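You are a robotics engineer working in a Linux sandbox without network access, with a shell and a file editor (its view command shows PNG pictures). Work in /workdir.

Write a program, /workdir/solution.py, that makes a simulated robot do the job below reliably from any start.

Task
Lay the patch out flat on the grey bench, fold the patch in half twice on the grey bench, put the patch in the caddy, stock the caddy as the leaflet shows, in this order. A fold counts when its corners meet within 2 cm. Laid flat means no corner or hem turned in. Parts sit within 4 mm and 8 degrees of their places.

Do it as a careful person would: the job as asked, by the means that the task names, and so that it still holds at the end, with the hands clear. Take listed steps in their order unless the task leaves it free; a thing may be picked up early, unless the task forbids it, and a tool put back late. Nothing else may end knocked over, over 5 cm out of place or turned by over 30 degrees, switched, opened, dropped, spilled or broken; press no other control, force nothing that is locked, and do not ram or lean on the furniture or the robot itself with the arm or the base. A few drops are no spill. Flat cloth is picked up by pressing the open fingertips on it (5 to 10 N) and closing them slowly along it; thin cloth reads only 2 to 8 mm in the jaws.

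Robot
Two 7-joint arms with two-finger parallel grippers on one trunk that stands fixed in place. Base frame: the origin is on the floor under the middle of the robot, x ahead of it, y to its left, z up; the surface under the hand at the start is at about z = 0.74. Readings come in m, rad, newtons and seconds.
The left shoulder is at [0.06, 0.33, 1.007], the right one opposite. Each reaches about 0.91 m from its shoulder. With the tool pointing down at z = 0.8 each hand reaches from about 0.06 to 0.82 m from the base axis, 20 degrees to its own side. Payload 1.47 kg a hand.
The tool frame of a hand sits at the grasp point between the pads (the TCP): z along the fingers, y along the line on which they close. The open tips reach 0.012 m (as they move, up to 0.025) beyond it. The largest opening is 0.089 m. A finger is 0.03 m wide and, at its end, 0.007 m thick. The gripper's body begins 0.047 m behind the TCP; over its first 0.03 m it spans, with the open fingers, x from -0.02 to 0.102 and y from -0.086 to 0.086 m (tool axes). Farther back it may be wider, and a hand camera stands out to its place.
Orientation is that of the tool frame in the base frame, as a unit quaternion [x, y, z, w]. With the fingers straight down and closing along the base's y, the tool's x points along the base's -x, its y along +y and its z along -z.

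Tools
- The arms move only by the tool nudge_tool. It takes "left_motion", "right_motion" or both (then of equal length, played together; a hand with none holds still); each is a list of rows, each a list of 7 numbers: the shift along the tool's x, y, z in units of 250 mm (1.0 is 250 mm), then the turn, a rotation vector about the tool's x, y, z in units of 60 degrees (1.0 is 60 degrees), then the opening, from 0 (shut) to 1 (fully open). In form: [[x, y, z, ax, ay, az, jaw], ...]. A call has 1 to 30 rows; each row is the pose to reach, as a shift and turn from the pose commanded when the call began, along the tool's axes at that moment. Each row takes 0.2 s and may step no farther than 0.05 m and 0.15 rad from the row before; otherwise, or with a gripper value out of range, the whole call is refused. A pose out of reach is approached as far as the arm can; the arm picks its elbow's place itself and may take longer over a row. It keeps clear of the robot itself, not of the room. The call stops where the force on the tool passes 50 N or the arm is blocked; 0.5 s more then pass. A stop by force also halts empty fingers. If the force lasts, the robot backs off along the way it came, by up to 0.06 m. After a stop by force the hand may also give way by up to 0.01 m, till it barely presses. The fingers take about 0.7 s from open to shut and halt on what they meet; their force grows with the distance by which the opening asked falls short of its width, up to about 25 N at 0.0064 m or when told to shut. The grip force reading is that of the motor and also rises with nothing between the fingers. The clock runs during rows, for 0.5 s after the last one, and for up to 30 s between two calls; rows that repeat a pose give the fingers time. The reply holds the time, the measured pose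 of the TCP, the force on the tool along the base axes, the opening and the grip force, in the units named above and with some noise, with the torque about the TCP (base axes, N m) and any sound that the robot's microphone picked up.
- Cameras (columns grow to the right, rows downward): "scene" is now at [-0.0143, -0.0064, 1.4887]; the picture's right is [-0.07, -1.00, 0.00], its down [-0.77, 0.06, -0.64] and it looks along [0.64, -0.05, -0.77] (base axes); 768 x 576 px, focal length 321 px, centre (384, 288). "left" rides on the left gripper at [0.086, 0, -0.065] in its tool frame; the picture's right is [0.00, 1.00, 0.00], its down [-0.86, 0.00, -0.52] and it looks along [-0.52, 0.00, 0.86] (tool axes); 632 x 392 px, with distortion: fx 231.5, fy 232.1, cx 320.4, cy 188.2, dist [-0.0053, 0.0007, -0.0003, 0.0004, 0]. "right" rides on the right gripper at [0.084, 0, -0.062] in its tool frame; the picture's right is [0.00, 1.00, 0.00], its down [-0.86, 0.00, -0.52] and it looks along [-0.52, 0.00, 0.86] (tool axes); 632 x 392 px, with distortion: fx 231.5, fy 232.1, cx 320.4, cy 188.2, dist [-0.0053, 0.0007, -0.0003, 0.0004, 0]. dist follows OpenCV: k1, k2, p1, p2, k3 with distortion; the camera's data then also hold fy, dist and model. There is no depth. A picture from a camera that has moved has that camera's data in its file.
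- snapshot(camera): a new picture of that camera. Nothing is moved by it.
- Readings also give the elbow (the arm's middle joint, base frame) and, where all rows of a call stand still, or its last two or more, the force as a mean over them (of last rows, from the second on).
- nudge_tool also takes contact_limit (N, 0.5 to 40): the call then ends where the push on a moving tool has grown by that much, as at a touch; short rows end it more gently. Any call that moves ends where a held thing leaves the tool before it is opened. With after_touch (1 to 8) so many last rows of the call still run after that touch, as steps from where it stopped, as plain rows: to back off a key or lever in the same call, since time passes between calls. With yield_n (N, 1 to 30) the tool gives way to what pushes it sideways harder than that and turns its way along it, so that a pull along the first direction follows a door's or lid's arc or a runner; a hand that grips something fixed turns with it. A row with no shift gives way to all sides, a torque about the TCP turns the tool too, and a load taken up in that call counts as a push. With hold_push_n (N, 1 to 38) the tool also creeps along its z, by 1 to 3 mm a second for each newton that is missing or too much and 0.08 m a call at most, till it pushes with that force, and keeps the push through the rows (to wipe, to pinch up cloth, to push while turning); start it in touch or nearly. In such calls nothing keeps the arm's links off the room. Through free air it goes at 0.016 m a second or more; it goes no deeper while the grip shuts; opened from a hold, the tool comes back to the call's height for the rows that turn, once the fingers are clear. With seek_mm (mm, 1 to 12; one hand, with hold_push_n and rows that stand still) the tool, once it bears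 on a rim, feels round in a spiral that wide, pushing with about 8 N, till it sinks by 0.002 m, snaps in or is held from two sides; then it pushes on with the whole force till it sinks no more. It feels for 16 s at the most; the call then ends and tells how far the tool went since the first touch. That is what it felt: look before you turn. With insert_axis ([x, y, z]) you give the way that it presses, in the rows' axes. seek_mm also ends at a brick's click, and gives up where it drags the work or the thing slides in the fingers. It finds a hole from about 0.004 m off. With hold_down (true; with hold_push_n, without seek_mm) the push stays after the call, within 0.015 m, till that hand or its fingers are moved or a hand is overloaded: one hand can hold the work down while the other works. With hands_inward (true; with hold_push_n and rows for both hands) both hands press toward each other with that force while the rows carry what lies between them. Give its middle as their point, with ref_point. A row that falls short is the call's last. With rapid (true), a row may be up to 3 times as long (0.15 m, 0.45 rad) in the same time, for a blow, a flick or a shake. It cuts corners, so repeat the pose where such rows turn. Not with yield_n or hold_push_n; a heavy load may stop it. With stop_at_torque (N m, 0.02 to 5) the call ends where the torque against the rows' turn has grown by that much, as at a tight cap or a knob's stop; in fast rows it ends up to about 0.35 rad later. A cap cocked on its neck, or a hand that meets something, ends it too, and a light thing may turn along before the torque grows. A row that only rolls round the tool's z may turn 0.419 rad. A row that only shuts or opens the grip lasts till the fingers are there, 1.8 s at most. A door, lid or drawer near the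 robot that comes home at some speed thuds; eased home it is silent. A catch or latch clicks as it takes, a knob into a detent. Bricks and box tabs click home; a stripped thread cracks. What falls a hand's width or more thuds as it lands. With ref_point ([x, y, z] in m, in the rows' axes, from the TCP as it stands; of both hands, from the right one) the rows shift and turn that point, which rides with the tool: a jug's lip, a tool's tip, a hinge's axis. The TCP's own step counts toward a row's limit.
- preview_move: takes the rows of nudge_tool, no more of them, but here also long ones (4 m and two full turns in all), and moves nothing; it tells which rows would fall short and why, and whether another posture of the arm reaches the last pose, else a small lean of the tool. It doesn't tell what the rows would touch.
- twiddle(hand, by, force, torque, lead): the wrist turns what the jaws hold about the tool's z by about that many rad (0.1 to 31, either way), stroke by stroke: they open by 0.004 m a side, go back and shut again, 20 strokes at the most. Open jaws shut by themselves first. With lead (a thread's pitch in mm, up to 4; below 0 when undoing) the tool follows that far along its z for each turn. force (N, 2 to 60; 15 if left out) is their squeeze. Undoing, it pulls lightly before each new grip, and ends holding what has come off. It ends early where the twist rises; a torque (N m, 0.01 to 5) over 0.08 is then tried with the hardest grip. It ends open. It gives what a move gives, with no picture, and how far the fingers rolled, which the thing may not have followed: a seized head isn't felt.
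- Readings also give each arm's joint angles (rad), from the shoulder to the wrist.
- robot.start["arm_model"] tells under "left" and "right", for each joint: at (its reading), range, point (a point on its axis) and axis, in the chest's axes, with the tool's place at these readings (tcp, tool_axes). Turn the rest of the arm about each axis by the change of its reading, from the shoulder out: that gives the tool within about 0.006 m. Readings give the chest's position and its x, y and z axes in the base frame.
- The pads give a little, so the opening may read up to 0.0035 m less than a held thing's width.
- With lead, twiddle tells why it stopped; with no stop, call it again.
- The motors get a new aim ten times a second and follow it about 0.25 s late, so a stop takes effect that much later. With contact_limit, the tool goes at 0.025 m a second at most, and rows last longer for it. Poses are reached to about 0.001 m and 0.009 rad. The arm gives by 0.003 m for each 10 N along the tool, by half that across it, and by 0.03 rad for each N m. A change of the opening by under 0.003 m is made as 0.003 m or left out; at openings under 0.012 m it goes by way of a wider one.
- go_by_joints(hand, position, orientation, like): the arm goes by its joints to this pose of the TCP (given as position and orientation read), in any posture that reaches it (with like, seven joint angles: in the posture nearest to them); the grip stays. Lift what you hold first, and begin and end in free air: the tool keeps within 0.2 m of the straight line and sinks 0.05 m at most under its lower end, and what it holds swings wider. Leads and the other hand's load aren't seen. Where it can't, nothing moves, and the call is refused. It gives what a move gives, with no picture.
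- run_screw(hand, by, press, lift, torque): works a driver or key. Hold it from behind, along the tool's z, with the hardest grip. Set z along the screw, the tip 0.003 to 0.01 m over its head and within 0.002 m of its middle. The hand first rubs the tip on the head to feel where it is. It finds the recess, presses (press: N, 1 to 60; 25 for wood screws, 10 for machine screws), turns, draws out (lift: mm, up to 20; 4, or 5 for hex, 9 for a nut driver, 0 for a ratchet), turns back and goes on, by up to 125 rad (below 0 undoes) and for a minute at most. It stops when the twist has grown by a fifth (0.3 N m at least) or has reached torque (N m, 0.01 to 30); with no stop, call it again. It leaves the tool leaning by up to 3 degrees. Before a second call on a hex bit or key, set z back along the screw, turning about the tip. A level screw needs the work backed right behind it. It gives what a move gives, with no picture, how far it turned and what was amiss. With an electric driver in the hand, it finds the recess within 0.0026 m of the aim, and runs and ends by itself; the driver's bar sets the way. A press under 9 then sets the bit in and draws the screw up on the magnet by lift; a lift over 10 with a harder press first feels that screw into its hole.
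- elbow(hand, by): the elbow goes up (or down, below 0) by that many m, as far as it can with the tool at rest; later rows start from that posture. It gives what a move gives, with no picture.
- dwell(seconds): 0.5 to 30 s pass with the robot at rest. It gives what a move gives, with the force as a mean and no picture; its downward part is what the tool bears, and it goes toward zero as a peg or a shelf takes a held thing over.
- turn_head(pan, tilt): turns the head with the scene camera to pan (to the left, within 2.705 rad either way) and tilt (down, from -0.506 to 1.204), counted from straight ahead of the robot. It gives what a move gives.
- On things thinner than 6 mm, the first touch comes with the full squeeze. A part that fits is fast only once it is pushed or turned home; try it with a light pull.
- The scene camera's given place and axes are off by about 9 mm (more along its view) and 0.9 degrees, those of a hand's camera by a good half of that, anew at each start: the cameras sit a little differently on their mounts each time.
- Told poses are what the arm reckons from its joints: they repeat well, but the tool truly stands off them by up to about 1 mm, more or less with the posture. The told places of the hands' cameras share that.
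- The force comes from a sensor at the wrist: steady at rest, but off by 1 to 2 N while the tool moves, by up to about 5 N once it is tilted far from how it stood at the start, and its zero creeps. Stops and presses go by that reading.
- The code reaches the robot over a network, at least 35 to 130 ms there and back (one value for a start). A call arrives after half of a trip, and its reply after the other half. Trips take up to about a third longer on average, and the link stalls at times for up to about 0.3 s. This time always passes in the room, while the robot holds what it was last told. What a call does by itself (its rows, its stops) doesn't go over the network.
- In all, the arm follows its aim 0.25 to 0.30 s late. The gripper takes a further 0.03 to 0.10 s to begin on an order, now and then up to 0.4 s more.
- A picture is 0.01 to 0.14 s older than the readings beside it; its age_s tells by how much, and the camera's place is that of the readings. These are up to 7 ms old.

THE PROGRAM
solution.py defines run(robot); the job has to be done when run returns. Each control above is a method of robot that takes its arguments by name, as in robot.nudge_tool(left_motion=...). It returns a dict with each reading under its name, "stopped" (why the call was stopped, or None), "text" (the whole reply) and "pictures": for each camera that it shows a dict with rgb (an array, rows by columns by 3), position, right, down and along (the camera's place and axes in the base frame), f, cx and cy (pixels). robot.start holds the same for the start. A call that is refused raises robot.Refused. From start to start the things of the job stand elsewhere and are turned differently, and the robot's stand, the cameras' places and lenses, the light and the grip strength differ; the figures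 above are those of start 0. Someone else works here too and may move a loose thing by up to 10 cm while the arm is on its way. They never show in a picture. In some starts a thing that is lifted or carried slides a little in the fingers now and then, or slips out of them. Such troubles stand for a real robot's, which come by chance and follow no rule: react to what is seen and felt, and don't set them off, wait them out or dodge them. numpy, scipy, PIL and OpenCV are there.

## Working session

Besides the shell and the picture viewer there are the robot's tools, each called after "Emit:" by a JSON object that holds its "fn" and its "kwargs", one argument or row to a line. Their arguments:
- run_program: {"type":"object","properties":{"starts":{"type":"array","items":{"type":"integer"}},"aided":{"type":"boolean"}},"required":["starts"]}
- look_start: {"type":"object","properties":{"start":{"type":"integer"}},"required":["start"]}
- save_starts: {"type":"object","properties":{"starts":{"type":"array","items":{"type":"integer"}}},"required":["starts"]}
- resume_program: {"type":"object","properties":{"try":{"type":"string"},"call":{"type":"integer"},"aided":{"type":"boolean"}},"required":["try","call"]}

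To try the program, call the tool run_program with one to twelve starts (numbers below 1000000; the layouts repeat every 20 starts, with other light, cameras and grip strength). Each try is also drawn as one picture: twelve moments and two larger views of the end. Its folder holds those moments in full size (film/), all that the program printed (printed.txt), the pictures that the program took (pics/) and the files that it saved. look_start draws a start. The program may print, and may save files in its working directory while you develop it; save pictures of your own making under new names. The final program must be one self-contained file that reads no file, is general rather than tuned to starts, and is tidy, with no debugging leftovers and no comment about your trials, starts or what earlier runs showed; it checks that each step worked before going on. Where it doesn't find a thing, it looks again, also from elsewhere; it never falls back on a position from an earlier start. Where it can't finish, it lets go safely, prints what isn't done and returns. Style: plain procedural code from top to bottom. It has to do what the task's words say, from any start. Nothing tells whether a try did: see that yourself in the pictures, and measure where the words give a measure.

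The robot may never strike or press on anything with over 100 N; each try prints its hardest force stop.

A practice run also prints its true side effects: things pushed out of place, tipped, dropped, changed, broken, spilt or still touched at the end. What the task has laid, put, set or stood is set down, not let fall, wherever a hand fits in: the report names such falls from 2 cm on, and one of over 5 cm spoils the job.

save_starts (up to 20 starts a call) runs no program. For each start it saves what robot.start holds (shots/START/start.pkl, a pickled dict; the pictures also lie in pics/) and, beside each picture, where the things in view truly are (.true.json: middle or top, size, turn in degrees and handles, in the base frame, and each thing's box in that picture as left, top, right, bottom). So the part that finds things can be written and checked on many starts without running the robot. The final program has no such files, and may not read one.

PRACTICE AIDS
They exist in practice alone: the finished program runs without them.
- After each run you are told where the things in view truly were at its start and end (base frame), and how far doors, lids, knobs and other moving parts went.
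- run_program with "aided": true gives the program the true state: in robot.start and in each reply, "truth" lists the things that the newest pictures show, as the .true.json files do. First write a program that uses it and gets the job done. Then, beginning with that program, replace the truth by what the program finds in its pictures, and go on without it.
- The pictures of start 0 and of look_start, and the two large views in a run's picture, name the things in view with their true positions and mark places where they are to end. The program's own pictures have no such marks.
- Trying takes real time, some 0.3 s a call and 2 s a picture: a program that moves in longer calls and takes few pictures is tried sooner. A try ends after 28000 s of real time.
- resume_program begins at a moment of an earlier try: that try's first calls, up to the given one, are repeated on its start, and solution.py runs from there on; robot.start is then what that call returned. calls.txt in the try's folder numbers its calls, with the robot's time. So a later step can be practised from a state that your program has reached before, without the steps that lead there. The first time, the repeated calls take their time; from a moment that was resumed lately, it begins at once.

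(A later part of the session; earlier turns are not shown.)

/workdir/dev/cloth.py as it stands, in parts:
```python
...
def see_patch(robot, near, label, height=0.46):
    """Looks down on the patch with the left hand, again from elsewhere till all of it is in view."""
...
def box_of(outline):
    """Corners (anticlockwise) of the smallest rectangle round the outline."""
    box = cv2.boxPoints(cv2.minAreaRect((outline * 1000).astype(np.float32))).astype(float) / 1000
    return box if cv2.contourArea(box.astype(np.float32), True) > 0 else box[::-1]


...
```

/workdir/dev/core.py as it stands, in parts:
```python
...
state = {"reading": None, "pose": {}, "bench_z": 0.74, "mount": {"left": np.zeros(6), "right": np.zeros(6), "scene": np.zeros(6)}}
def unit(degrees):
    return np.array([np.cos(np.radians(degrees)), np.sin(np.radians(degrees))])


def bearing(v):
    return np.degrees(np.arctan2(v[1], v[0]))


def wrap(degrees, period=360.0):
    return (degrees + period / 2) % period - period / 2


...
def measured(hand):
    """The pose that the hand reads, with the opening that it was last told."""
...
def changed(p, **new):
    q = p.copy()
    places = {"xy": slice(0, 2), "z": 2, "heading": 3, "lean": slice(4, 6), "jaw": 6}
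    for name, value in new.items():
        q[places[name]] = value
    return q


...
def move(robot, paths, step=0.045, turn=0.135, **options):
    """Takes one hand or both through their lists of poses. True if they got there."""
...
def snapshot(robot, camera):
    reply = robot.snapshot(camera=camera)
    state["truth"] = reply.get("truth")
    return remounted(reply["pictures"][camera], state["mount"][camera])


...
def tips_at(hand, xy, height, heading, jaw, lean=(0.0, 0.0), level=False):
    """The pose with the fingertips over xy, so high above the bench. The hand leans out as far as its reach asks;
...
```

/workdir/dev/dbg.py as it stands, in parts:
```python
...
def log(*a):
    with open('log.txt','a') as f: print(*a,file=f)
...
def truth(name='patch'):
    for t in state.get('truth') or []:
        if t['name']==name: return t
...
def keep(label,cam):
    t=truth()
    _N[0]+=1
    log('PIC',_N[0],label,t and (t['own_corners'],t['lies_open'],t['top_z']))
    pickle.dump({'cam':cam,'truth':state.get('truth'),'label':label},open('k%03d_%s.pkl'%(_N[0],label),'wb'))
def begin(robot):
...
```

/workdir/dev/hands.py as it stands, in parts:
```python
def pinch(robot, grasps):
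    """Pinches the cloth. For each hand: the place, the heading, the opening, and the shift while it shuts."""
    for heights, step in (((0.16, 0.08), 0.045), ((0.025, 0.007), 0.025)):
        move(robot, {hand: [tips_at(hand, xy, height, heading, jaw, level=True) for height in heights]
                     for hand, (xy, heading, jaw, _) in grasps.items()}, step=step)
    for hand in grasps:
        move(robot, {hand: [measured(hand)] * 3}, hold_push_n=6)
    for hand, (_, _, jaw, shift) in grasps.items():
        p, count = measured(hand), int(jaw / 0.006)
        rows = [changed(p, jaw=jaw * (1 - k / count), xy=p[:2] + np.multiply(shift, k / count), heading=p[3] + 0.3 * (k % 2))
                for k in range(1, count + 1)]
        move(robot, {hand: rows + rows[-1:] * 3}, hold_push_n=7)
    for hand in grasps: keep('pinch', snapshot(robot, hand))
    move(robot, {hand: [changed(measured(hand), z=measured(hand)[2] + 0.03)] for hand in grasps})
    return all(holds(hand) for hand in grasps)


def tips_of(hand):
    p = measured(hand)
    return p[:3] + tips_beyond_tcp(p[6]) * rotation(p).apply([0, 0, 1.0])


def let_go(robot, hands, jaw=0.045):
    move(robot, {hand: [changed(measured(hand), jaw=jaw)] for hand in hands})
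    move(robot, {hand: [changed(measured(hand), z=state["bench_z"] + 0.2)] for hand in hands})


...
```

```bash
cd /workdir && python3 dev/km.py /tmp/m.png 5 0.9 crop=120,0,520,330 runs/012_start7/k*; cut -c1-330 runs/012_start7/log.txt | sed 's/q\[[^]]*\]*//g' | grep -E -A1 'GAPS|STRETCH|pinch|hang' | cut -c1-160 | grep -v '^--'
```

```text
GAPS start [[0.0, 0.0], [2.0, -2.0], [9.0, 28.0], [17.0, 23.0]] 0.26 0.776
 209.2 (  263)  l [0.4114, 0.149, 0.8413] [95.0, 0.0, 0.0] F[0.1, 0.2, -0.2] w0.0496 g0.1 
PIC 2 pinch ([[0.312, 0.263, 0.742], [0.314, 0.261, 0.741], [0.32, 0.289, 0.741], [0.329, 0.286, 0.741]], 0.23, 0.772)
 216.2 (  316)  l [0.4111, 0.1505, 0.7943] [95.0, 0.0, 0.0] F[0.0, 0.0, -0.4] w0.0032 g28.1 
PIC 3 hang ([[0.389, 0.374, 0.785], [0.417, 0.37, 0.786], [0.329, 0.432, 0.831], [0.337, 0.424, 0.836]], 0.12, 0.96)
 221.8 (  364)  l [0.4003, 0.1701, 0.7769] [90.0, 0.0, 0.0] F[-0.2, 0.3, 1.7] w0.0032 g27.9 
GAPS along [[0.0, 0.0], [25.0, -19.0], [-80.0, 14.0], [-66.0, -12.0]] 0.22 0.783
 233.2 (  394)  l [0.4002, 0.171, 0.8369] [95.0, -0.0, 0.0] F[0.3, -0.1, 0.2] w0.0696 g0.0 
PIC 5 pinch ([[0.387, 0.292, 0.742], [0.415, 0.278, 0.741], [0.309, 0.276, 0.741], [0.321, 0.266, 0.745]], 0.17, 0.788)
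 240.3 (  446)  l [0.4001, 0.1707, 0.795] [96.0, 0.0, -0.0] F[0.2, 0.1, 0.0] w0.0104 g26.6 
PIC 6 hang ([[0.35, 0.427, 0.849], [0.411, 0.45, 0.869], [0.32, 0.441, 0.88], [0.327, 0.442, 0.887]], 0.12, 0.982)
 245.7 (  491)  l [0.4002, 0.1693, 0.777] [90.0, 0.0, -0.0] F[0.1, 0.2, 0.5] w0.0104 g26.7 
GAPS along [[0.0, 0.0], [48.0, -12.0], [-51.0, -33.0], [-38.0, -33.0]] 0.19 0.792
 257.5 (  518)  l [0.4017, 0.2317, 0.8373] [103.0, -1.0, 0.0] F[0.3, 0.5, -0.2] w0.0704 g0.2 
PIC 8 pinch ([[0.362, 0.298, 0.749], [0.41, 0.28, 0.741], [0.325, 0.261, 0.743], [0.342, 0.263, 0.745]], 0.13, 0.791)
 265.5 (  582)  l [0.4031, 0.2294, 0.8037] [103.0, 1.0, -0.0] F[0.2, 0.2, 0.2] w0.0112 g24.6 
PIC 9 hang ([[0.366, 0.305, 0.886], [0.395, 0.28, 0.878], [0.341, 0.275, 0.856], [0.35, 0.274, 0.867]], 0.1, 0.94)
 269.8 (  624)  l [0.404, 0.2303, 0.7766] [103.0, 0.0, 0.0] F[-1.0, 0.3, 9.2] w0.0112 g24.8 
GAPS centre90 [[0.0, 0.0], [32.0, -24.0], [-47.0, -35.0], [-32.0, -34.0]] 0.17 0.791
 280.9 (  649)  l [0.3891, 0.2272, 0.8326] [21.0, -0.0, 0.0] F[0.7, 0.1, -0.3] w0.0861 g0.1 
PIC 11 pinch ([[0.371, 0.276, 0.742], [0.402, 0.258, 0.741], [0.327, 0.249, 0.749], [0.336, 0.238, 0.744]], 0.13, 0.789)
 289.7 (  717)  l [0.3901, 0.2275, 0.8024] [20.0, -0.0, -0.0] F[0.2, -0.1, -0.2] w0.0109 g25.9 
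PIC 12 hang ([[0.374, 0.262, 0.859], [0.408, 0.252, 0.862], [0.325, 0.235, 0.875], [0.337, 0.232, 0.877]], 0.11, 0.939)
 293.7 (  755)  l [0.3917, 0.2274, 0.7783] [20.0, 0.0, 0.0] F[-0.2, 1.0, 10.4] w0.0109 g25.7 
GAPS centre0 [[0.0, 0.0], [28.0, -9.0], [-52.0, -38.0], [-37.0, -38.0]] 0.17 0.791
```

View /tmp/m.png

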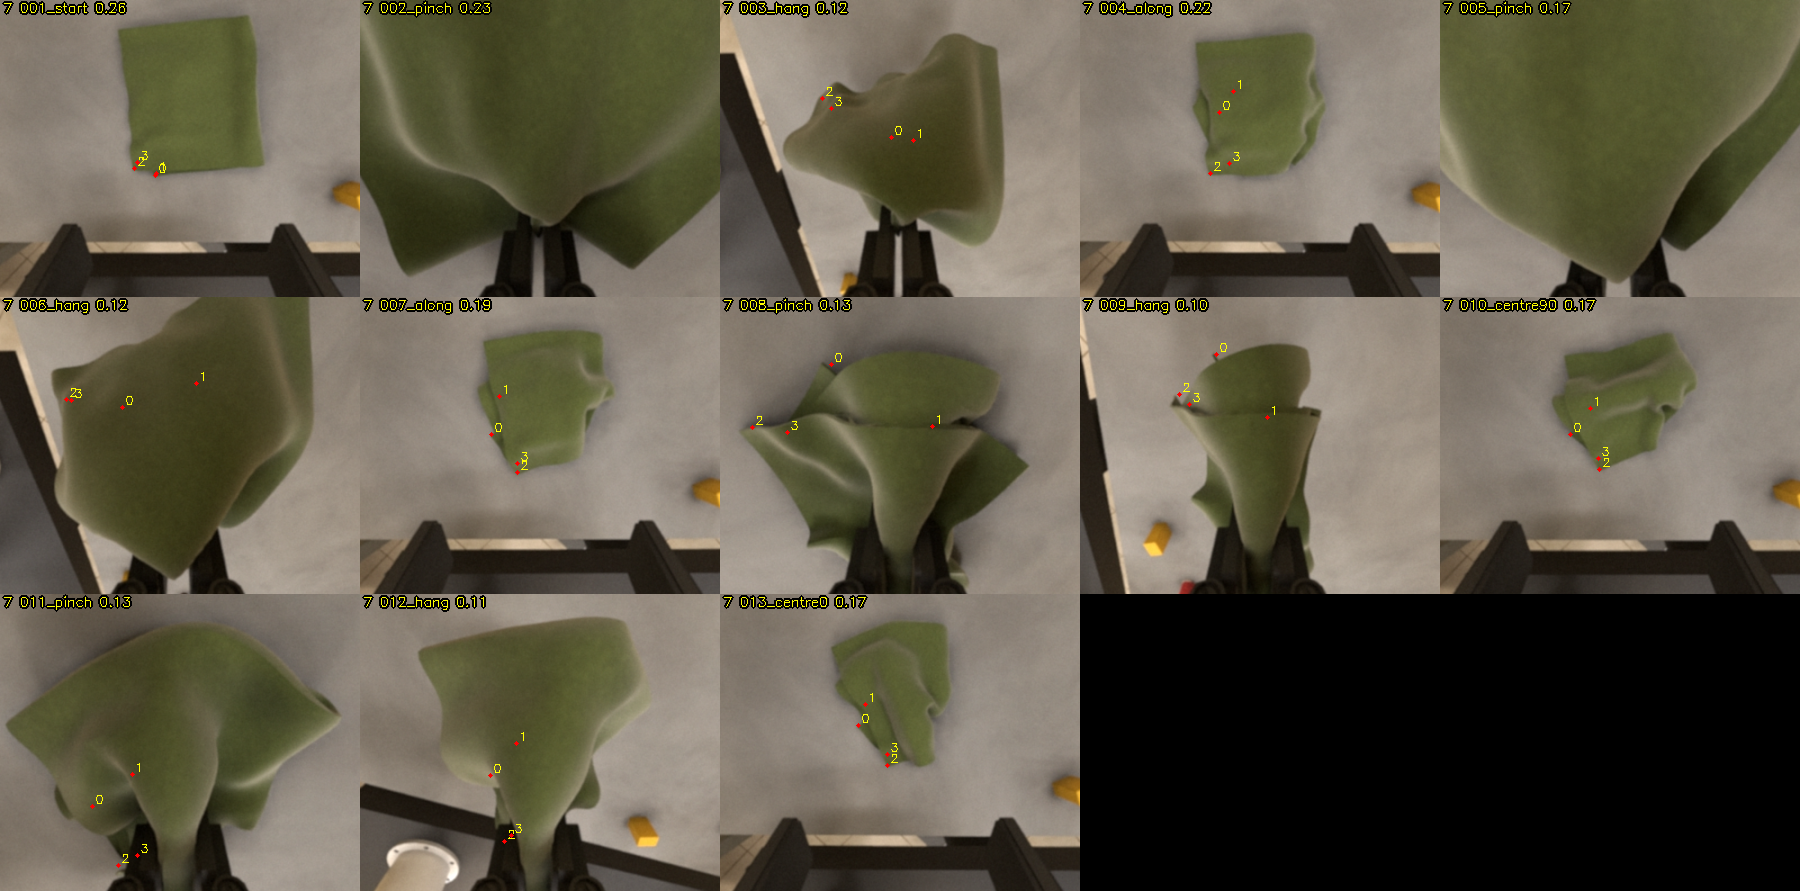

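```bash
cd /workdir && cat > dev/exp9.py <<'E'

def corners(robot):
    snapshot(robot,'scene'); return np.array(truth()['own_corners'])[:,:2]
def gaps(robot,label):
    c=corners(robot); log('GAPS',label,np.round(1000*(c-c[0])).tolist(),truth()['lies_open'],truth()['top_z']); return c
def run(robot):
    begin(robot)
    for h in ('left','right'): state['pose'][h][6]=0.06
    state['reading']=robot.dwell(seconds=0.5)
    state['front']=0.22; state['right_limit']=0.08
    hand='left'; way=np.array([0,-1.0])
    o=see_patch(robot,[0.4,0.27],'start',0.33); gaps(robot,'start')
    mid=box_of(o).mean(0); xy=mid-way*0.012; L=0.14
    pinch(robot,{hand:(xy,0,0.06,(0,0))})
    end=np.array([0.42,0.17]); start=end-way*(L+0.09)
    move(robot,{hand:[tips_at(hand,xy,L+0.07,0,0),tips_at(hand,start,L+0.07,0,0)]})
    move(robot,{hand:[tips_at(hand,start+way*a,h,0,0) for a,h in ((0,L+0.05),(0.03,L),(0.12,0.5*L),(L+0.04,0.035),(L+0.09,0.014))]},step=0.03)
    let_go(robot,[hand])
    o=see_patch(robot,[0.42,0.25],'fold2',0.28); c=gaps(robot,'fold2')
    for mode,jaw in MODES:
        box=box_of(o); mid=box.mean(0); k=np.argmin(np.linalg.norm(box-c.mean(0),axis=1)); tip=box[k]; u=unit(bearing(mid-tip))
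        e1,e2=unit(bearing(box[(k+1)%4]-tip)),unit(bearing(box[k-1]-tip))
        if mode=='diag': xy=tip+u*(jaw/2+0.02); heading=wrap(bearing(u)+90,180); shift=u*jaw/2
        if mode=='cross': xy=tip+u*(jaw/2+0.012); heading=wrap(bearing(u),180); shift=(0,0)
        if mode=='e1': xy=tip+e1*(jaw/2+0.012)+e2*0.018; heading=wrap(bearing(e1)+90,180); shift=e1*jaw/2
        if mode=='e2': xy=tip+e2*(jaw/2+0.012)+e1*0.018; heading=wrap(bearing(e2)+90,180); shift=e2*jaw/2
        pinch(robot,{hand:(xy,heading,jaw,shift)})
        L=0.18; end=xy+shift; start=end+u*(L+0.06)
        move(robot,{hand:[tips_at(hand,xy+u*0.05,0.1,heading,0),tips_at(hand,xy+u*0.1,L+0.05,heading,0),tips_at(hand,start,L+0.05,heading,0)]})
        keep('hang',snapshot(robot,'left'))
        move(robot,{hand:[tips_at(hand,start-u*a,h,heading,0) for a,h in ((0,L+0.04),(0.03,L),(0.13,0.5*L),(L+0.03,0.035),(L+0.06,0.014))]},step=0.03)
        let_go(robot,[hand],jaw+0.005)
        o=see_patch(robot,[0.42,0.25],mode,0.28); c=gaps(robot,mode)
MODES=[('diag',0.05),('e1',0.05),('cross',0.045)]
E
sed -i 's/xy=mid-way\*0.012/xy=mid-way*0.012/' dev/exp9.py
cat dev/core.py dev/calib.py dev/cloth.py dev/hands.py dev/dbg.py dev/exp9.py > solution.py
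cat > dev/show.sh <<'E'
#!/bin/bash
# show.sh rundir cols
python3 /workdir/dev/km.py /tmp/m.png ${2:-5} 0.9 crop=120,0,520,330 $1/k*; cut -c1-330 $1/log.txt | sed 's/q\[[^]]*\]*//g' | grep -E -A1 'GAPS|STRETCH|pinch|hang' | cut -c1-160 | grep -v '^--'
E
chmod +x dev/show.sh
```

```text
(no output)
```

Emit:
{"fn": "resume_program", "kwargs": {
  "try": "runs/011_start7",
  "call": 96,
  "aided": true
}}

```text
start 7: the program ran to its end; ended at 275 s after 63 calls; force stops 0; side effects: none; picture: runs/013_start7/film.png
truly, at the start (base frame, m): patch middle [0.401, 0.213, 0.762], its own corners [[0.393, 0.223, 0.741], [0.321, 0.15, 0.772], [0.363, 0.206, 0.804], [0.527, 0.302, 0.742]], 23% lying open; grey bench top [0.575, -0.05, 0.74], turned -90.0 degrees; caddy top [0.393, -0.38, 0.746], turned -90.0 degrees; eyelet tin middle [0.521, -0.182, 0.76], turned 57.0 degrees; needle case middle [0.413, -0.069, 0.771], turned -149.0 degrees; twine spool middle [0.338, -0.131, 0.768], turned 158.0 degrees; beeswax block middle [0.289, 0.02, 0.761], turned 22.0 degrees; pole splint middle [0.343, -0.209, 0.773], turned -75.0 degrees; seam sealer bottle middle [0.46, -0.141, 0.775], turned 117.0 degrees; patch tape roll middle [0.49, -0.049, 0.755], turned -45.0 degrees; caddy middle [0.425, -0.38, 0.762], turned -90.0 degrees; leaflet middle [0.778, -0.34, 0.873], turned -86.0 degrees
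truly, at the end (base frame, m): patch middle [0.442, 0.196, 0.752], its own corners [[0.335, 0.258, 0.741], [0.402, 0.149, 0.741], [0.335, 0.279, 0.759], [0.349, 0.27, 0.755]], 25% lying open; grey bench top [0.575, -0.05, 0.74], turned -90.0 degrees; caddy top [0.393, -0.38, 0.746], turned -90.0 degrees; eyelet tin middle [0.521, -0.182, 0.76], turned 57.0 degrees; needle case middle [0.413, -0.069, 0.771], turned -149.0 degrees; twine spool middle [0.338, -0.131, 0.768], turned 158.0 degrees; beeswax block middle [0.289, 0.02, 0.761], turned 22.0 degrees; pole splint middle [0.343, -0.209, 0.773], turned -75.0 degrees; seam sealer bottle middle [0.46, -0.141, 0.775], turned 117.0 degrees; patch tape roll middle [0.49, -0.049, 0.755], turned -45.0 degrees; caddy middle [0.425, -0.38, 0.762], turned -90.0 degrees
```

```bash
cd /workdir && dev/show.sh runs/013_start7
```

```text
GAPS start [[0.0, 0.0], [-9.0, 2.0], [-10.0, 319.0], [1.0, 316.0]] 0.5 0.756
 186.9 (  128)  l [0.406, 0.2831, 0.8396] [-0.0, 0.0, -0.0] F[0.4, -0.1, 0.1] w0.0605 g0.1 
PIC 2 pinch ([[0.331, 0.136, 0.741], [0.324, 0.138, 0.747], [0.322, 0.398, 0.741], [0.332, 0.396, 0.741]], 0.41, 0.776)
 194.6 (  169)  l [0.4048, 0.2816, 0.7941] [0.0, 0.0, 0.0] F[0.0, 0.3, -0.3] w0.0032 g27.9 
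GAPS fold2 [[0.0, 0.0], [-16.0, -24.0], [-12.0, -30.0], [-1.0, -33.0]] 0.26 0.793
 207.4 (  236)  l [0.3668, 0.2925, 0.8405] [44.0, -0.0, 0.0] F[0.3, 0.0, -0.2] w0.0504 g0.0 
PIC 4 pinch ([[0.377, 0.282, 0.741], [0.365, 0.267, 0.741], [0.371, 0.26, 0.748], [0.376, 0.263, 0.747]], 0.24, 0.789)
 214.1 (  275)  l [0.3859, 0.272, 0.7966] [44.0, -0.0, -0.0] F[0.4, 0.5, -0.2] w0.0045 g28.1 
PIC 5 hang ([[0.54, 0.111, 0.968], [0.53, 0.092, 0.963], [0.534, 0.088, 0.975], [0.538, 0.092, 0.975]], 0.11, 0.99)
 221.9 (  331)  l [0.3847, 0.272, 0.7785] [44.0, 0.0, 0.0] F[0.1, 0.0, 0.2] w0.0045 g28.3 
GAPS diag [[0.0, 0.0], [-12.0, -24.0], [-11.0, -23.0], [-3.0, -26.0]] 0.27 0.783
 229.4 (  350)  l [0.3526, 0.2793, 0.8406] [0.0, -1.0, 0.0] F[-0.3, 0.0, -0.1] w0.0499 g0.0 
PIC 7 pinch ([[0.36, 0.269, 0.744], [0.347, 0.279, 0.743], [0.348, 0.257, 0.766], [0.358, 0.255, 0.753]], 0.25, 0.782)
 236.5 (  385)  l [0.3555, 0.2544, 0.7971] [0.0, 0.0, -0.0] F[0.3, 0.1, 0.1] w0.0035 g27.9 
PIC 8 hang ([[0.527, 0.093, 0.959], [0.459, 0.135, 0.741], [0.514, 0.084, 0.992], [0.524, 0.084, 0.979]], 0.14, 0.992)
 244.4 (  435)  l [0.3546, 0.2539, 0.7792] [0.0, 0.0, 0.0] F[0.2, 0.2, -0.3] w0.0035 g27.9 
GAPS e1 [[0.0, 0.0], [8.0, -122.0], [-11.0, -14.0], [-7.0, -23.0]] 0.29 0.78
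 253.5 (  456)  l [0.3514, 0.2622, 0.8422] [-35.0, 0.0, 0.0] F[-0.2, -0.3, -0.3] w0.0451 g0.0 
PIC 11 pinch ([[0.346, 0.274, 0.741], [0.365, 0.167, 0.741], [0.34, 0.273, 0.756], [0.352, 0.263, 0.753]], 0.27, 0.779)
 259.8 (  491)  l [0.3524, 0.2606, 0.7942] [-35.0, 0.0, -0.0] F[0.6, 0.0, -0.2] w0.0061 g3.4 
PIC 12 hang ([[0.535, 0.131, 0.959], [0.491, 0.096, 0.741], [0.536, 0.136, 0.983], [0.548, 0.126, 0.979]], 0.12, 0.986)
 267.6 (  537)  l [0.3519, 0.262, 0.7798] [-35.0, 0.0, 0.0] F[0.3, 0.3, -0.1] w0.0061 g3.6 
GAPS cross [[0.0, 0.0], [67.0, -109.0], [0.0, 21.0], [14.0, 12.0]] 0.25 0.775
```

View /tmp/m.png

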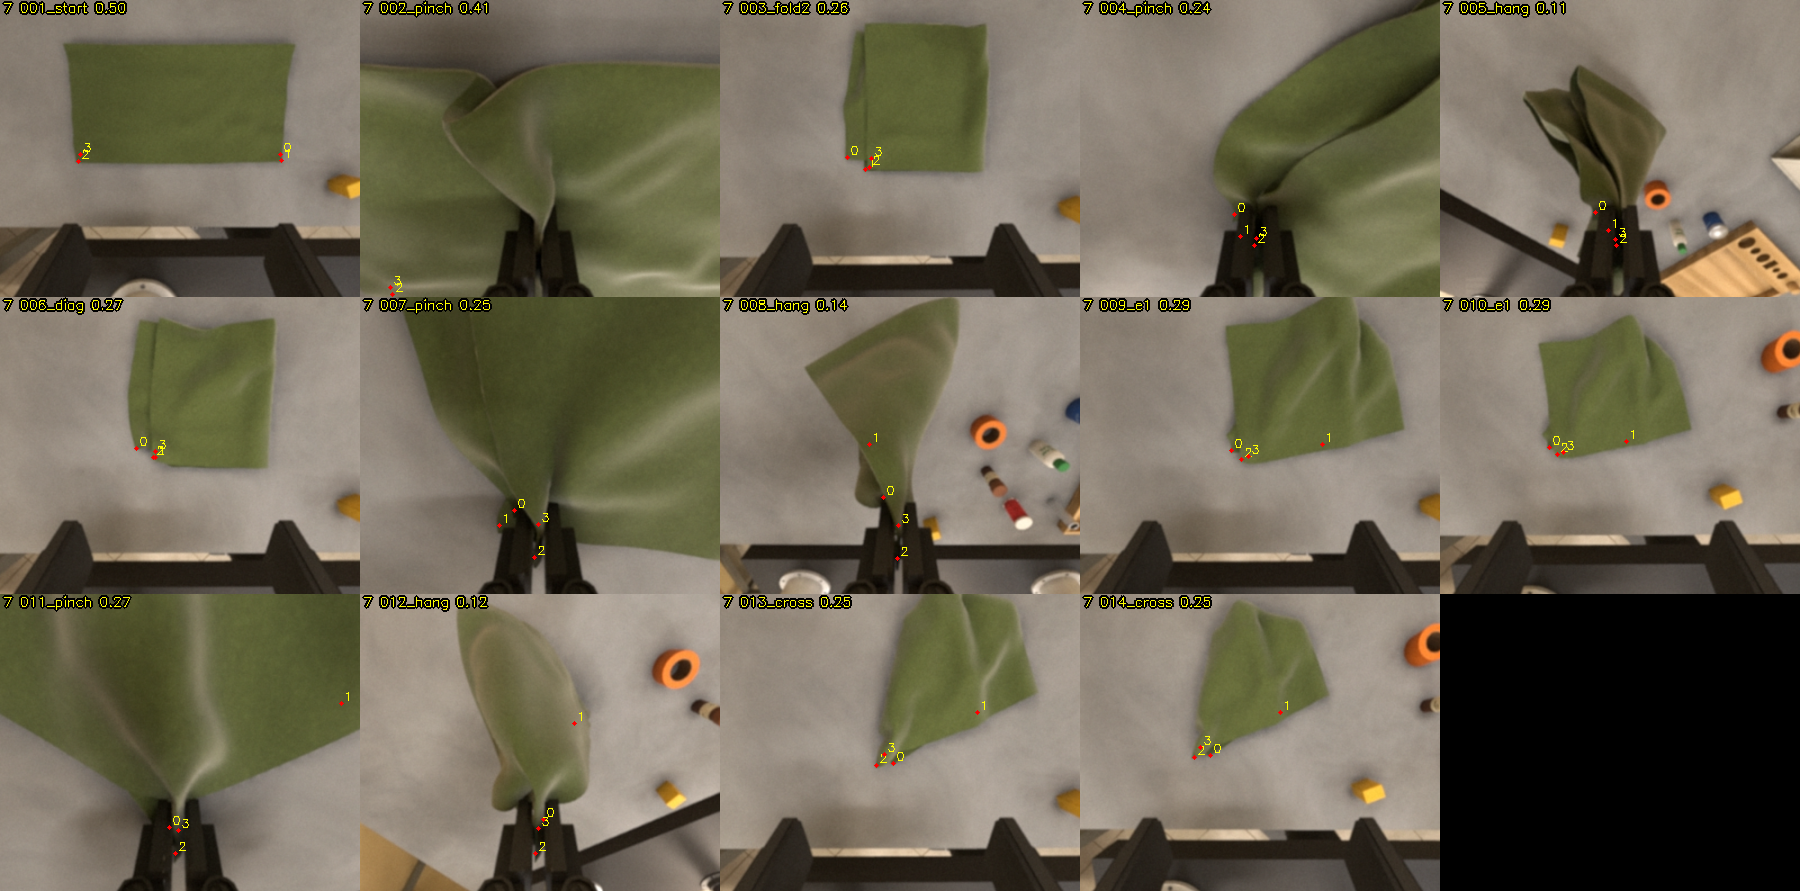

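```bash
cd /workdir
python3 - <<'E'
import json,glob
for s in range(20):
    t=json.load(open(sorted(glob.glob(f'/workdir/shots/{s}/pics/*scene*.true.json'))[0]))
    t=t if isinstance(t,list) else t.get('things',t)
    b=[x for x in t if x['name']=='grey bench'][0]['top']
    parts=[x for x in t if 'tilt' in x and x['name'] not in('leaflet','caddy','patch')]
    p=max(parts,key=lambda x:x['centre'][1]); pa=[x for x in t if x['name']=='patch'][0]
    lf=[x['centre'][:2] for x in t if x['name']=='leaflet']
    print(s,'front %.2f cy %.2f'%(b[0]-.355,b[1]),'leftmost',p['centre'][:2],len(parts),'patch',pa['centre'][:2],lf)
E
```

```text
0 front 0.32 cy -0.05 leftmost [0.393, 0.045] 7 patch [0.494, 0.177] []
1 front 0.27 cy -0.10 leftmost [0.478, -0.045] 7 patch [0.472, 0.204] [[0.804, -0.177]]
2 front 0.27 cy -0.15 leftmost [0.495, -0.084] 7 patch [0.409, 0.188] [[0.807, -0.241]]
3 front 0.32 cy -0.15 leftmost [0.605, -0.166] 7 patch [0.492, 0.155] [[0.835, -0.435]]
4 front 0.27 cy -0.05 leftmost [0.584, 0.004] 7 patch [0.528, 0.185] []
5 front 0.22 cy -0.05 leftmost [0.415, -0.004] 7 patch [0.474, 0.249] [[0.747, -0.183]]
6 front 0.22 cy 0.05 leftmost [0.352, 0.079] 7 patch [0.402, 0.377] [[0.796, -0.137]]
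7 front 0.22 cy -0.05 leftmost [0.289, 0.02] 7 patch [0.401, 0.213] [[0.778, -0.34]]
8 front 0.22 cy -0.05 leftmost [0.478, -0.006] 7 patch [0.41, 0.213] [[0.738, -0.305]]
9 front 0.27 cy -0.05 leftmost [0.42, 0.044] 7 patch [0.406, 0.264] []
10 front 0.22 cy 0.00 leftmost [0.442, 0.073] 7 patch [0.415, 0.323] [[0.797, -0.225]]
11 front 0.22 cy -0.15 leftmost [0.423, -0.077] 7 patch [0.444, 0.194] [[0.728, -0.293]]
12 front 0.22 cy -0.10 leftmost [0.473, -0.075] 7 patch [0.421, 0.232] [[0.762, -0.351]]
13 front 0.22 cy 0.00 leftmost [0.473, 0.089] 7 patch [0.399, 0.217] [[0.754, -0.185]]
14 front 0.32 cy -0.05 leftmost [0.405, -0.043] 7 patch [0.551, 0.197] []
15 front 0.22 cy -0.05 leftmost [0.352, 0.025] 7 patch [0.435, 0.308] [[0.726, -0.319]]
16 front 0.27 cy -0.15 leftmost [0.547, -0.116] 7 patch [0.47, 0.207] [[0.785, -0.22]]
17 front 0.22 cy -0.15 leftmost [0.371, -0.127] 7 patch [0.392, 0.157] [[0.737, -0.36]]
18 front 0.22 cy -0.05 leftmost [0.512, 0.0] 7 patch [0.429, 0.191] [[0.74, -0.138]]
19 front 0.32 cy -0.10 leftmost [0.633, -0.022] 7 patch [0.55, 0.169] []
```

```bash
cd /workdir && cat > dev/exp10.py <<'E'

def gaps(robot,label,way):
    snapshot(robot,'scene'); c=np.array(truth()['own_corners']); log('GAPS',label,np.round(1000*(c-c[2])).astype(int).tolist(),truth()['lies_open'],truth()['top_z']); return c
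def run(robot):
    begin(robot)
    for h in ('left','right'): state['pose'][h][6]=0.06
    state['reading']=robot.dwell(seconds=0.5)
    jaw,dx,off,lean,drag=V
    log('V',V)
    hand='left'; way=np.array([0,-1.0])
    xy=np.array([0.406+dx,0.2695+off]); L=0.16-jaw/2+0.01
    pinch(robot,{hand:(xy,0,jaw,(0,0))})
    end=np.array([0.42,0.19]); start=end-way*(L+drag)
    move(robot,{hand:[tips_at(hand,xy,L+0.07,0,0),tips_at(hand,start,L+0.07,0,0)]})
    gaps(robot,'hang',way); keep('hang',snapshot(robot,hand))
    move(robot,{hand:[tips_at(hand,start+way*a,h,0,0,-way*lean*k) for a,h,k in ((0,L+0.05,0),(0.03,L,0.1),(0.11,0.5*L,0.6),(L+drag-0.02,0.035,1),(L+drag,0.012,1))]},step=0.03)
    gaps(robot,'laid',way); keep('laid',snapshot(robot,hand))
    move(robot,{hand:[changed(measured(hand),jaw=0.035)]})
    p=measured(hand)
    move(robot,{hand:[changed(p,z=p[2]+0.05,xy=p[:2]+way*0.04),changed(p,z=0.94,xy=p[:2]+way*0.04)]})
    o=see_patch(robot,[0.42,0.25],'fold2',0.28); c=gaps(robot,'fold2',way)
E
cat > dev/mk.sh <<'E'
#!/bin/bash
cd /workdir; cat dev/core.py dev/calib.py dev/cloth.py dev/hands.py dev/dbg.py dev/$1.py > solution.py; echo "$2" >> solution.py
E
chmod +x dev/mk.sh; sed -i "s/for hand in grasps: keep('pinch', snapshot(robot, hand))/for hand in grasps: keep('pinch', snapshot(robot, hand))/" dev/hands.py; dev/mk.sh exp10 "V=(0.08,-0.015,0.011,0,0.05)"
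```

```text
(no output)
```

Emit:
{"fn": "resume_program", "kwargs": {
  "try": "runs/011_start7",
  "call": 96,
  "aided": true
}}

```text
start 7: the program ran to its end; ended at 204 s after 18 calls; force stops 0; side effects: none; picture: runs/014_start7/film.png
truly, at the start (base frame, m): patch middle [0.401, 0.213, 0.762], its own corners [[0.393, 0.223, 0.741], [0.321, 0.15, 0.772], [0.363, 0.206, 0.804], [0.527, 0.302, 0.742]], 23% lying open; grey bench top [0.575, -0.05, 0.74], turned -90.0 degrees; caddy top [0.393, -0.38, 0.746], turned -90.0 degrees; eyelet tin middle [0.521, -0.182, 0.76], turned 57.0 degrees; needle case middle [0.413, -0.069, 0.771], turned -149.0 degrees; twine spool middle [0.338, -0.131, 0.768], turned 158.0 degrees; beeswax block middle [0.289, 0.02, 0.761], turned 22.0 degrees; pole splint middle [0.343, -0.209, 0.773], turned -75.0 degrees; seam sealer bottle middle [0.46, -0.141, 0.775], turned 117.0 degrees; patch tape roll middle [0.49, -0.049, 0.755], turned -45.0 degrees; caddy middle [0.425, -0.38, 0.762], turned -90.0 degrees; leaflet middle [0.778, -0.34, 0.873], turned -86.0 degrees
truly, at the end (base frame, m): patch middle [0.426, 0.237, 0.747], its own corners [[0.337, 0.306, 0.741], [0.351, 0.274, 0.741], [0.338, 0.301, 0.752], [0.356, 0.304, 0.754]], 26% lying open; grey bench top [0.575, -0.05, 0.74], turned -90.0 degrees; caddy top [0.393, -0.38, 0.746], turned -90.0 degrees; eyelet tin middle [0.521, -0.182, 0.76], turned 57.0 degrees; needle case middle [0.413, -0.069, 0.771], turned -149.0 degrees; twine spool middle [0.338, -0.131, 0.768], turned 158.0 degrees; beeswax block middle [0.289, 0.02, 0.761], turned 22.0 degrees; pole splint middle [0.343, -0.209, 0.773], turned -75.0 degrees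; seam sealer bottle middle [0.46, -0.141, 0.775], turned 117.0 degrees; patch tape roll middle [0.49, -0.049, 0.755], turned -45.0 degrees; caddy middle [0.425, -0.38, 0.762], turned -90.0 degrees
```

```bash
cd /workdir && dev/mk.sh exp10 "V=(0.08,-0.015,0.005,38,0.05)"
```

```text
(no output)
```

Emit:
{"fn": "resume_program", "kwargs": {
  "try": "runs/011_start7",
  "call": 96,
  "aided": true
}}

```text
start 7: the program ran to its end; ended at 204 s after 18 calls; force stops 0; side effects: none; picture: runs/015_start7/film.png
truly, at the start (base frame, m): patch middle [0.401, 0.213, 0.762], its own corners [[0.393, 0.223, 0.741], [0.321, 0.15, 0.772], [0.363, 0.206, 0.804], [0.527, 0.302, 0.742]], 23% lying open; grey bench top [0.575, -0.05, 0.74], turned -90.0 degrees; caddy top [0.393, -0.38, 0.746], turned -90.0 degrees; eyelet tin middle [0.521, -0.182, 0.76], turned 57.0 degrees; needle case middle [0.413, -0.069, 0.771], turned -149.0 degrees; twine spool middle [0.338, -0.131, 0.768], turned 158.0 degrees; beeswax block middle [0.289, 0.02, 0.761], turned 22.0 degrees; pole splint middle [0.343, -0.209, 0.773], turned -75.0 degrees; seam sealer bottle middle [0.46, -0.141, 0.775], turned 117.0 degrees; patch tape roll middle [0.49, -0.049, 0.755], turned -45.0 degrees; caddy middle [0.425, -0.38, 0.762], turned -90.0 degrees; leaflet middle [0.778, -0.34, 0.873], turned -86.0 degrees
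truly, at the end (base frame, m): patch middle [0.426, 0.245, 0.75], its own corners [[0.342, 0.326, 0.741], [0.371, 0.28, 0.741], [0.339, 0.304, 0.747], [0.353, 0.308, 0.75]], 26% lying open; grey bench top [0.575, -0.05, 0.74], turned -90.0 degrees; caddy top [0.393, -0.38, 0.746], turned -90.0 degrees; eyelet tin middle [0.521, -0.182, 0.76], turned 57.0 degrees; needle case middle [0.413, -0.069, 0.771], turned -149.0 degrees; twine spool middle [0.338, -0.131, 0.768], turned 158.0 degrees; beeswax block middle [0.289, 0.02, 0.761], turned 22.0 degrees; pole splint middle [0.343, -0.209, 0.773], turned -75.0 degrees; seam sealer bottle middle [0.46, -0.141, 0.775], turned 117.0 degrees; patch tape roll middle [0.49, -0.049, 0.755], turned -45.0 degrees; caddy middle [0.425, -0.38, 0.762], turned -90.0 degrees
```

```bash
cd /workdir && dev/mk.sh exp10 "V=(0.06,-0.03,0.005,38,0.05)"
```

```text
(no output)
```

Emit:
{"fn": "resume_program", "kwargs": {
  "try": "runs/011_start7",
  "call": 96,
  "aided": true
}}

```text
start 7: the program ran to its end; ended at 206 s after 20 calls; force stops 0; side effects: none; picture: runs/016_start7/film.png
truly, at the start (base frame, m): patch middle [0.401, 0.213, 0.762], its own corners [[0.393, 0.223, 0.741], [0.321, 0.15, 0.772], [0.363, 0.206, 0.804], [0.527, 0.302, 0.742]], 23% lying open; grey bench top [0.575, -0.05, 0.74], turned -90.0 degrees; caddy top [0.393, -0.38, 0.746], turned -90.0 degrees; eyelet tin middle [0.521, -0.182, 0.76], turned 57.0 degrees; needle case middle [0.413, -0.069, 0.771], turned -149.0 degrees; twine spool middle [0.338, -0.131, 0.768], turned 158.0 degrees; beeswax block middle [0.289, 0.02, 0.761], turned 22.0 degrees; pole splint middle [0.343, -0.209, 0.773], turned -75.0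 degrees; seam sealer bottle middle [0.46, -0.141, 0.775], turned 117.0 degrees; patch tape roll middle [0.49, -0.049, 0.755], turned -45.0 degrees; caddy middle [0.425, -0.38, 0.762], turned -90.0 degrees; leaflet middle [0.778, -0.34, 0.873], turned -86.0 degrees
truly, at the end (base frame, m): patch middle [0.44, 0.248, 0.749], its own corners [[0.339, 0.298, 0.741], [0.358, 0.304, 0.741], [0.364, 0.32, 0.746], [0.371, 0.318, 0.743]], 26% lying open; grey bench top [0.575, -0.05, 0.74], turned -90.0 degrees; caddy top [0.393, -0.38, 0.746], turned -90.0 degrees; eyelet tin middle [0.521, -0.182, 0.76], turned 57.0 degrees; needle case middle [0.413, -0.069, 0.771], turned -149.0 degrees; twine spool middle [0.338, -0.131, 0.768], turned 158.0 degrees; beeswax block middle [0.289, 0.02, 0.761], turned 22.0 degrees; pole splint middle [0.343, -0.209, 0.773], turned -75.0 degrees; seam sealer bottle middle [0.46, -0.141, 0.775], turned 117.0 degrees; patch tape roll middle [0.49, -0.049, 0.755], turned -45.0 degrees; caddy middle [0.425, -0.38, 0.762], turned -90.0 degrees
```

```bash
cd /workdir && python3 dev/km.py /tmp/m.png 4 0.9 crop=120,0,520,330 runs/01[456]_start7/k*; for r in runs/01[456]_start7; do grep -E '^V|GAPS' $r/log.txt; grep -A1 pinch $r/log.txt | tail -1 | grep -o 'w0[^ ]*'; done
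```

```text
V (0.08, -0.015, 0.011, 0, 0.05)
GAPS hang [[-6, -48, -9], [-1, -50, -9], [0, 0, 0], [12, -3, -3]] 0.09 0.973
GAPS laid [[-1, 4, -12], [14, -27, -12], [0, 0, 0], [18, 3, 1]] 0.22 0.784
GAPS fold2 [[-1, 5, -11], [13, -27, -11], [0, 0, 0], [18, 3, 2]] 0.26 0.769
w0.0051
V (0.08, -0.015, 0.005, 38, 0.05)
GAPS hang [[8, -55, -21], [13, -59, -13], [0, 0, 0], [-3, -8, 4]] 0.09 0.967
GAPS laid [[2, 23, -6], [31, -23, -6], [0, 0, 0], [13, 4, 3]] 0.25 0.779
GAPS fold2 [[3, 22, -6], [32, -24, -6], [0, 0, 0], [14, 4, 3]] 0.26 0.766
w0.0072
V (0.06, -0.03, 0.005, 38, 0.05)
GAPS hang [[-25, -30, 10], [-4, -36, 1], [0, 0, 0], [14, -9, 1]] 0.1 0.976
GAPS laid [[-25, -22, -5], [-6, -16, -5], [0, 0, 0], [7, -2, -3]] 0.26 0.78
GAPS fold2 [[-25, -22, -5], [-6, -16, -5], [0, 0, 0], [7, -2, -3]] 0.26 0.763
w0.0035
```

View /tmp/m.png

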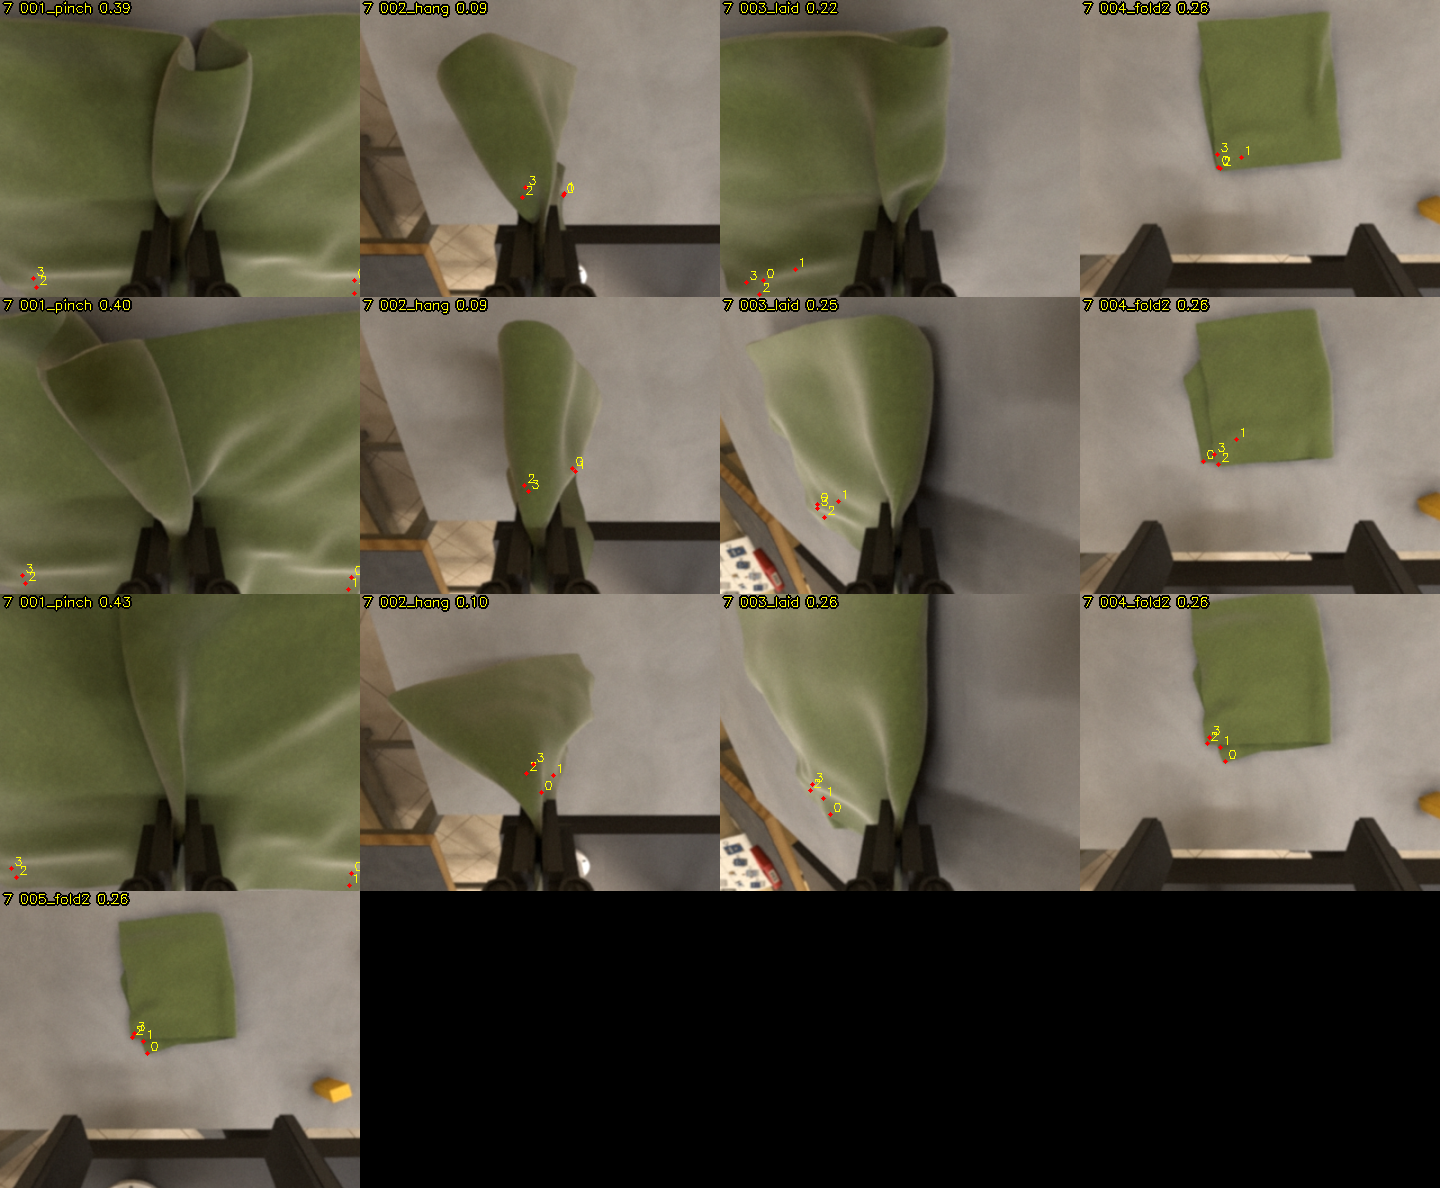

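```bash
cd /workdir && python3 - <<'E'
s=open('dev/exp10.py').read()
a=s.index("    end=np.array"); b=s.index("    gaps(robot,'laid'")
s=s[:a]+'''    end=np.array([0.42,0.16]); start=end-way*(L+drag+0.1)
    move(robot,{hand:[tips_at(hand,xy,L+0.07,0,0),tips_at(hand,start,L+0.07,0,0,-way*lean)]})
    gaps(robot,'hang',way); keep('hang',snapshot(robot,hand)); log(truth()['own_corners'],tips_of(hand))
    move(robot,{hand:[tips_at(hand,start+way*a,h,0,0,-way*lean) for a,h in ((0,L+0.04),(0.14,L-0.035))]},step=0.03)
    gaps(robot,'touched',way); log(truth()['own_corners'],tips_of(hand))
    move(robot,{hand:[tips_at(hand,start+way*a,h,0,0,-way*lean) for a,h in ((0.18,0.5*L),(L+drag+0.08,0.035),(L+drag+0.1,0.012))]},step=0.03)
'''+s[b:]
open('dev/exp11.py','w').write(s)
E
dev/mk.sh exp11 "V=(0.07,-0.01,0.005,38,0.03)"
```

```text
(no output)
```

Emit:
{"fn": "resume_program", "kwargs": {
  "try": "runs/011_start7",
  "call": 96,
  "aided": true
}}

```text
start 7: the program ran to its end; ended at 206 s after 20 calls; force stops 0; side effects: none; picture: runs/017_start7/film.png
truly, at the start (base frame, m): patch middle [0.401, 0.213, 0.762], its own corners [[0.393, 0.223, 0.741], [0.321, 0.15, 0.772], [0.363, 0.206, 0.804], [0.527, 0.302, 0.742]], 23% lying open; grey bench top [0.575, -0.05, 0.74], turned -90.0 degrees; caddy top [0.393, -0.38, 0.746], turned -90.0 degrees; eyelet tin middle [0.521, -0.182, 0.76], turned 57.0 degrees; needle case middle [0.413, -0.069, 0.771], turned -149.0 degrees; twine spool middle [0.338, -0.131, 0.768], turned 158.0 degrees; beeswax block middle [0.289, 0.02, 0.761], turned 22.0 degrees; pole splint middle [0.343, -0.209, 0.773], turned -75.0 degrees; seam sealer bottle middle [0.46, -0.141, 0.775], turned 117.0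 degrees; patch tape roll middle [0.49, -0.049, 0.755], turned -45.0 degrees; caddy middle [0.425, -0.38, 0.762], turned -90.0 degrees; leaflet middle [0.778, -0.34, 0.873], turned -86.0 degrees
truly, at the end (base frame, m): patch middle [0.424, 0.213, 0.747], its own corners [[0.348, 0.299, 0.741], [0.356, 0.271, 0.741], [0.336, 0.271, 0.749], [0.35, 0.274, 0.749]], 26% lying open; grey bench top [0.575, -0.05, 0.74], turned -90.0 degrees; caddy top [0.393, -0.38, 0.746], turned -90.0 degrees; eyelet tin middle [0.521, -0.182, 0.76], turned 57.0 degrees; needle case middle [0.413, -0.069, 0.771], turned -149.0 degrees; twine spool middle [0.338, -0.131, 0.768], turned 158.0 degrees; beeswax block middle [0.289, 0.02, 0.761], turned 22.0 degrees; pole splint middle [0.343, -0.209, 0.773], turned -75.0 degrees; seam sealer bottle middle [0.46, -0.141, 0.775], turned 117.0 degrees; patch tape roll middle [0.49, -0.049, 0.755], turned -45.0 degrees; caddy middle [0.425, -0.38, 0.762], turned -90.0 degrees
```

```bash
cd /workdir && dev/mk.sh exp11 "V=(0.055,-0.01,0.005,0,0.03)"
```

```text
(no output)
```

Emit:
{"fn": "resume_program", "kwargs": {
  "try": "runs/011_start7",
  "call": 96,
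  "aided": true
}}

```text
start 7: the program ran to its end; ended at 204 s after 20 calls; force stops 0; side effects: none; picture: runs/018_start7/film.png
truly, at the start (base frame, m): patch middle [0.401, 0.213, 0.762], its own corners [[0.393, 0.223, 0.741], [0.321, 0.15, 0.772], [0.363, 0.206, 0.804], [0.527, 0.302, 0.742]], 23% lying open; grey bench top [0.575, -0.05, 0.74], turned -90.0 degrees; caddy top [0.393, -0.38, 0.746], turned -90.0 degrees; eyelet tin middle [0.521, -0.182, 0.76], turned 57.0 degrees; needle case middle [0.413, -0.069, 0.771], turned -149.0 degrees; twine spool middle [0.338, -0.131, 0.768], turned 158.0 degrees; beeswax block middle [0.289, 0.02, 0.761], turned 22.0 degrees; pole splint middle [0.343, -0.209, 0.773], turned -75.0 degrees; seam sealer bottle middle [0.46, -0.141, 0.775], turned 117.0 degrees; patch tape roll middle [0.49, -0.049, 0.755], turned -45.0 degrees; caddy middle [0.425, -0.38, 0.762], turned -90.0 degrees; leaflet middle [0.778, -0.34, 0.873], turned -86.0 degrees
truly, at the end (base frame, m): patch middle [0.424, 0.261, 0.753], its own corners [[0.457, 0.218, 0.742], [0.354, 0.299, 0.741], [0.341, 0.286, 0.743], [0.464, 0.404, 0.741]], 26% lying open; grey bench top [0.575, -0.05, 0.74], turned -90.0 degrees; caddy top [0.393, -0.38, 0.746], turned -90.0 degrees; eyelet tin middle [0.521, -0.182, 0.76], turned 57.0 degrees; needle case middle [0.413, -0.069, 0.771], turned -149.0 degrees; twine spool middle [0.338, -0.131, 0.768], turned 158.0 degrees; beeswax block middle [0.289, 0.02, 0.761], turned 22.0 degrees; pole splint middle [0.343, -0.209, 0.773], turned -75.0 degrees; seam sealer bottle middle [0.46, -0.141, 0.775], turned 117.0 degrees; patch tape roll middle [0.49, -0.049, 0.755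], turned -45.0 degrees; caddy middle [0.425, -0.38, 0.762], turned -90.0 degrees
```

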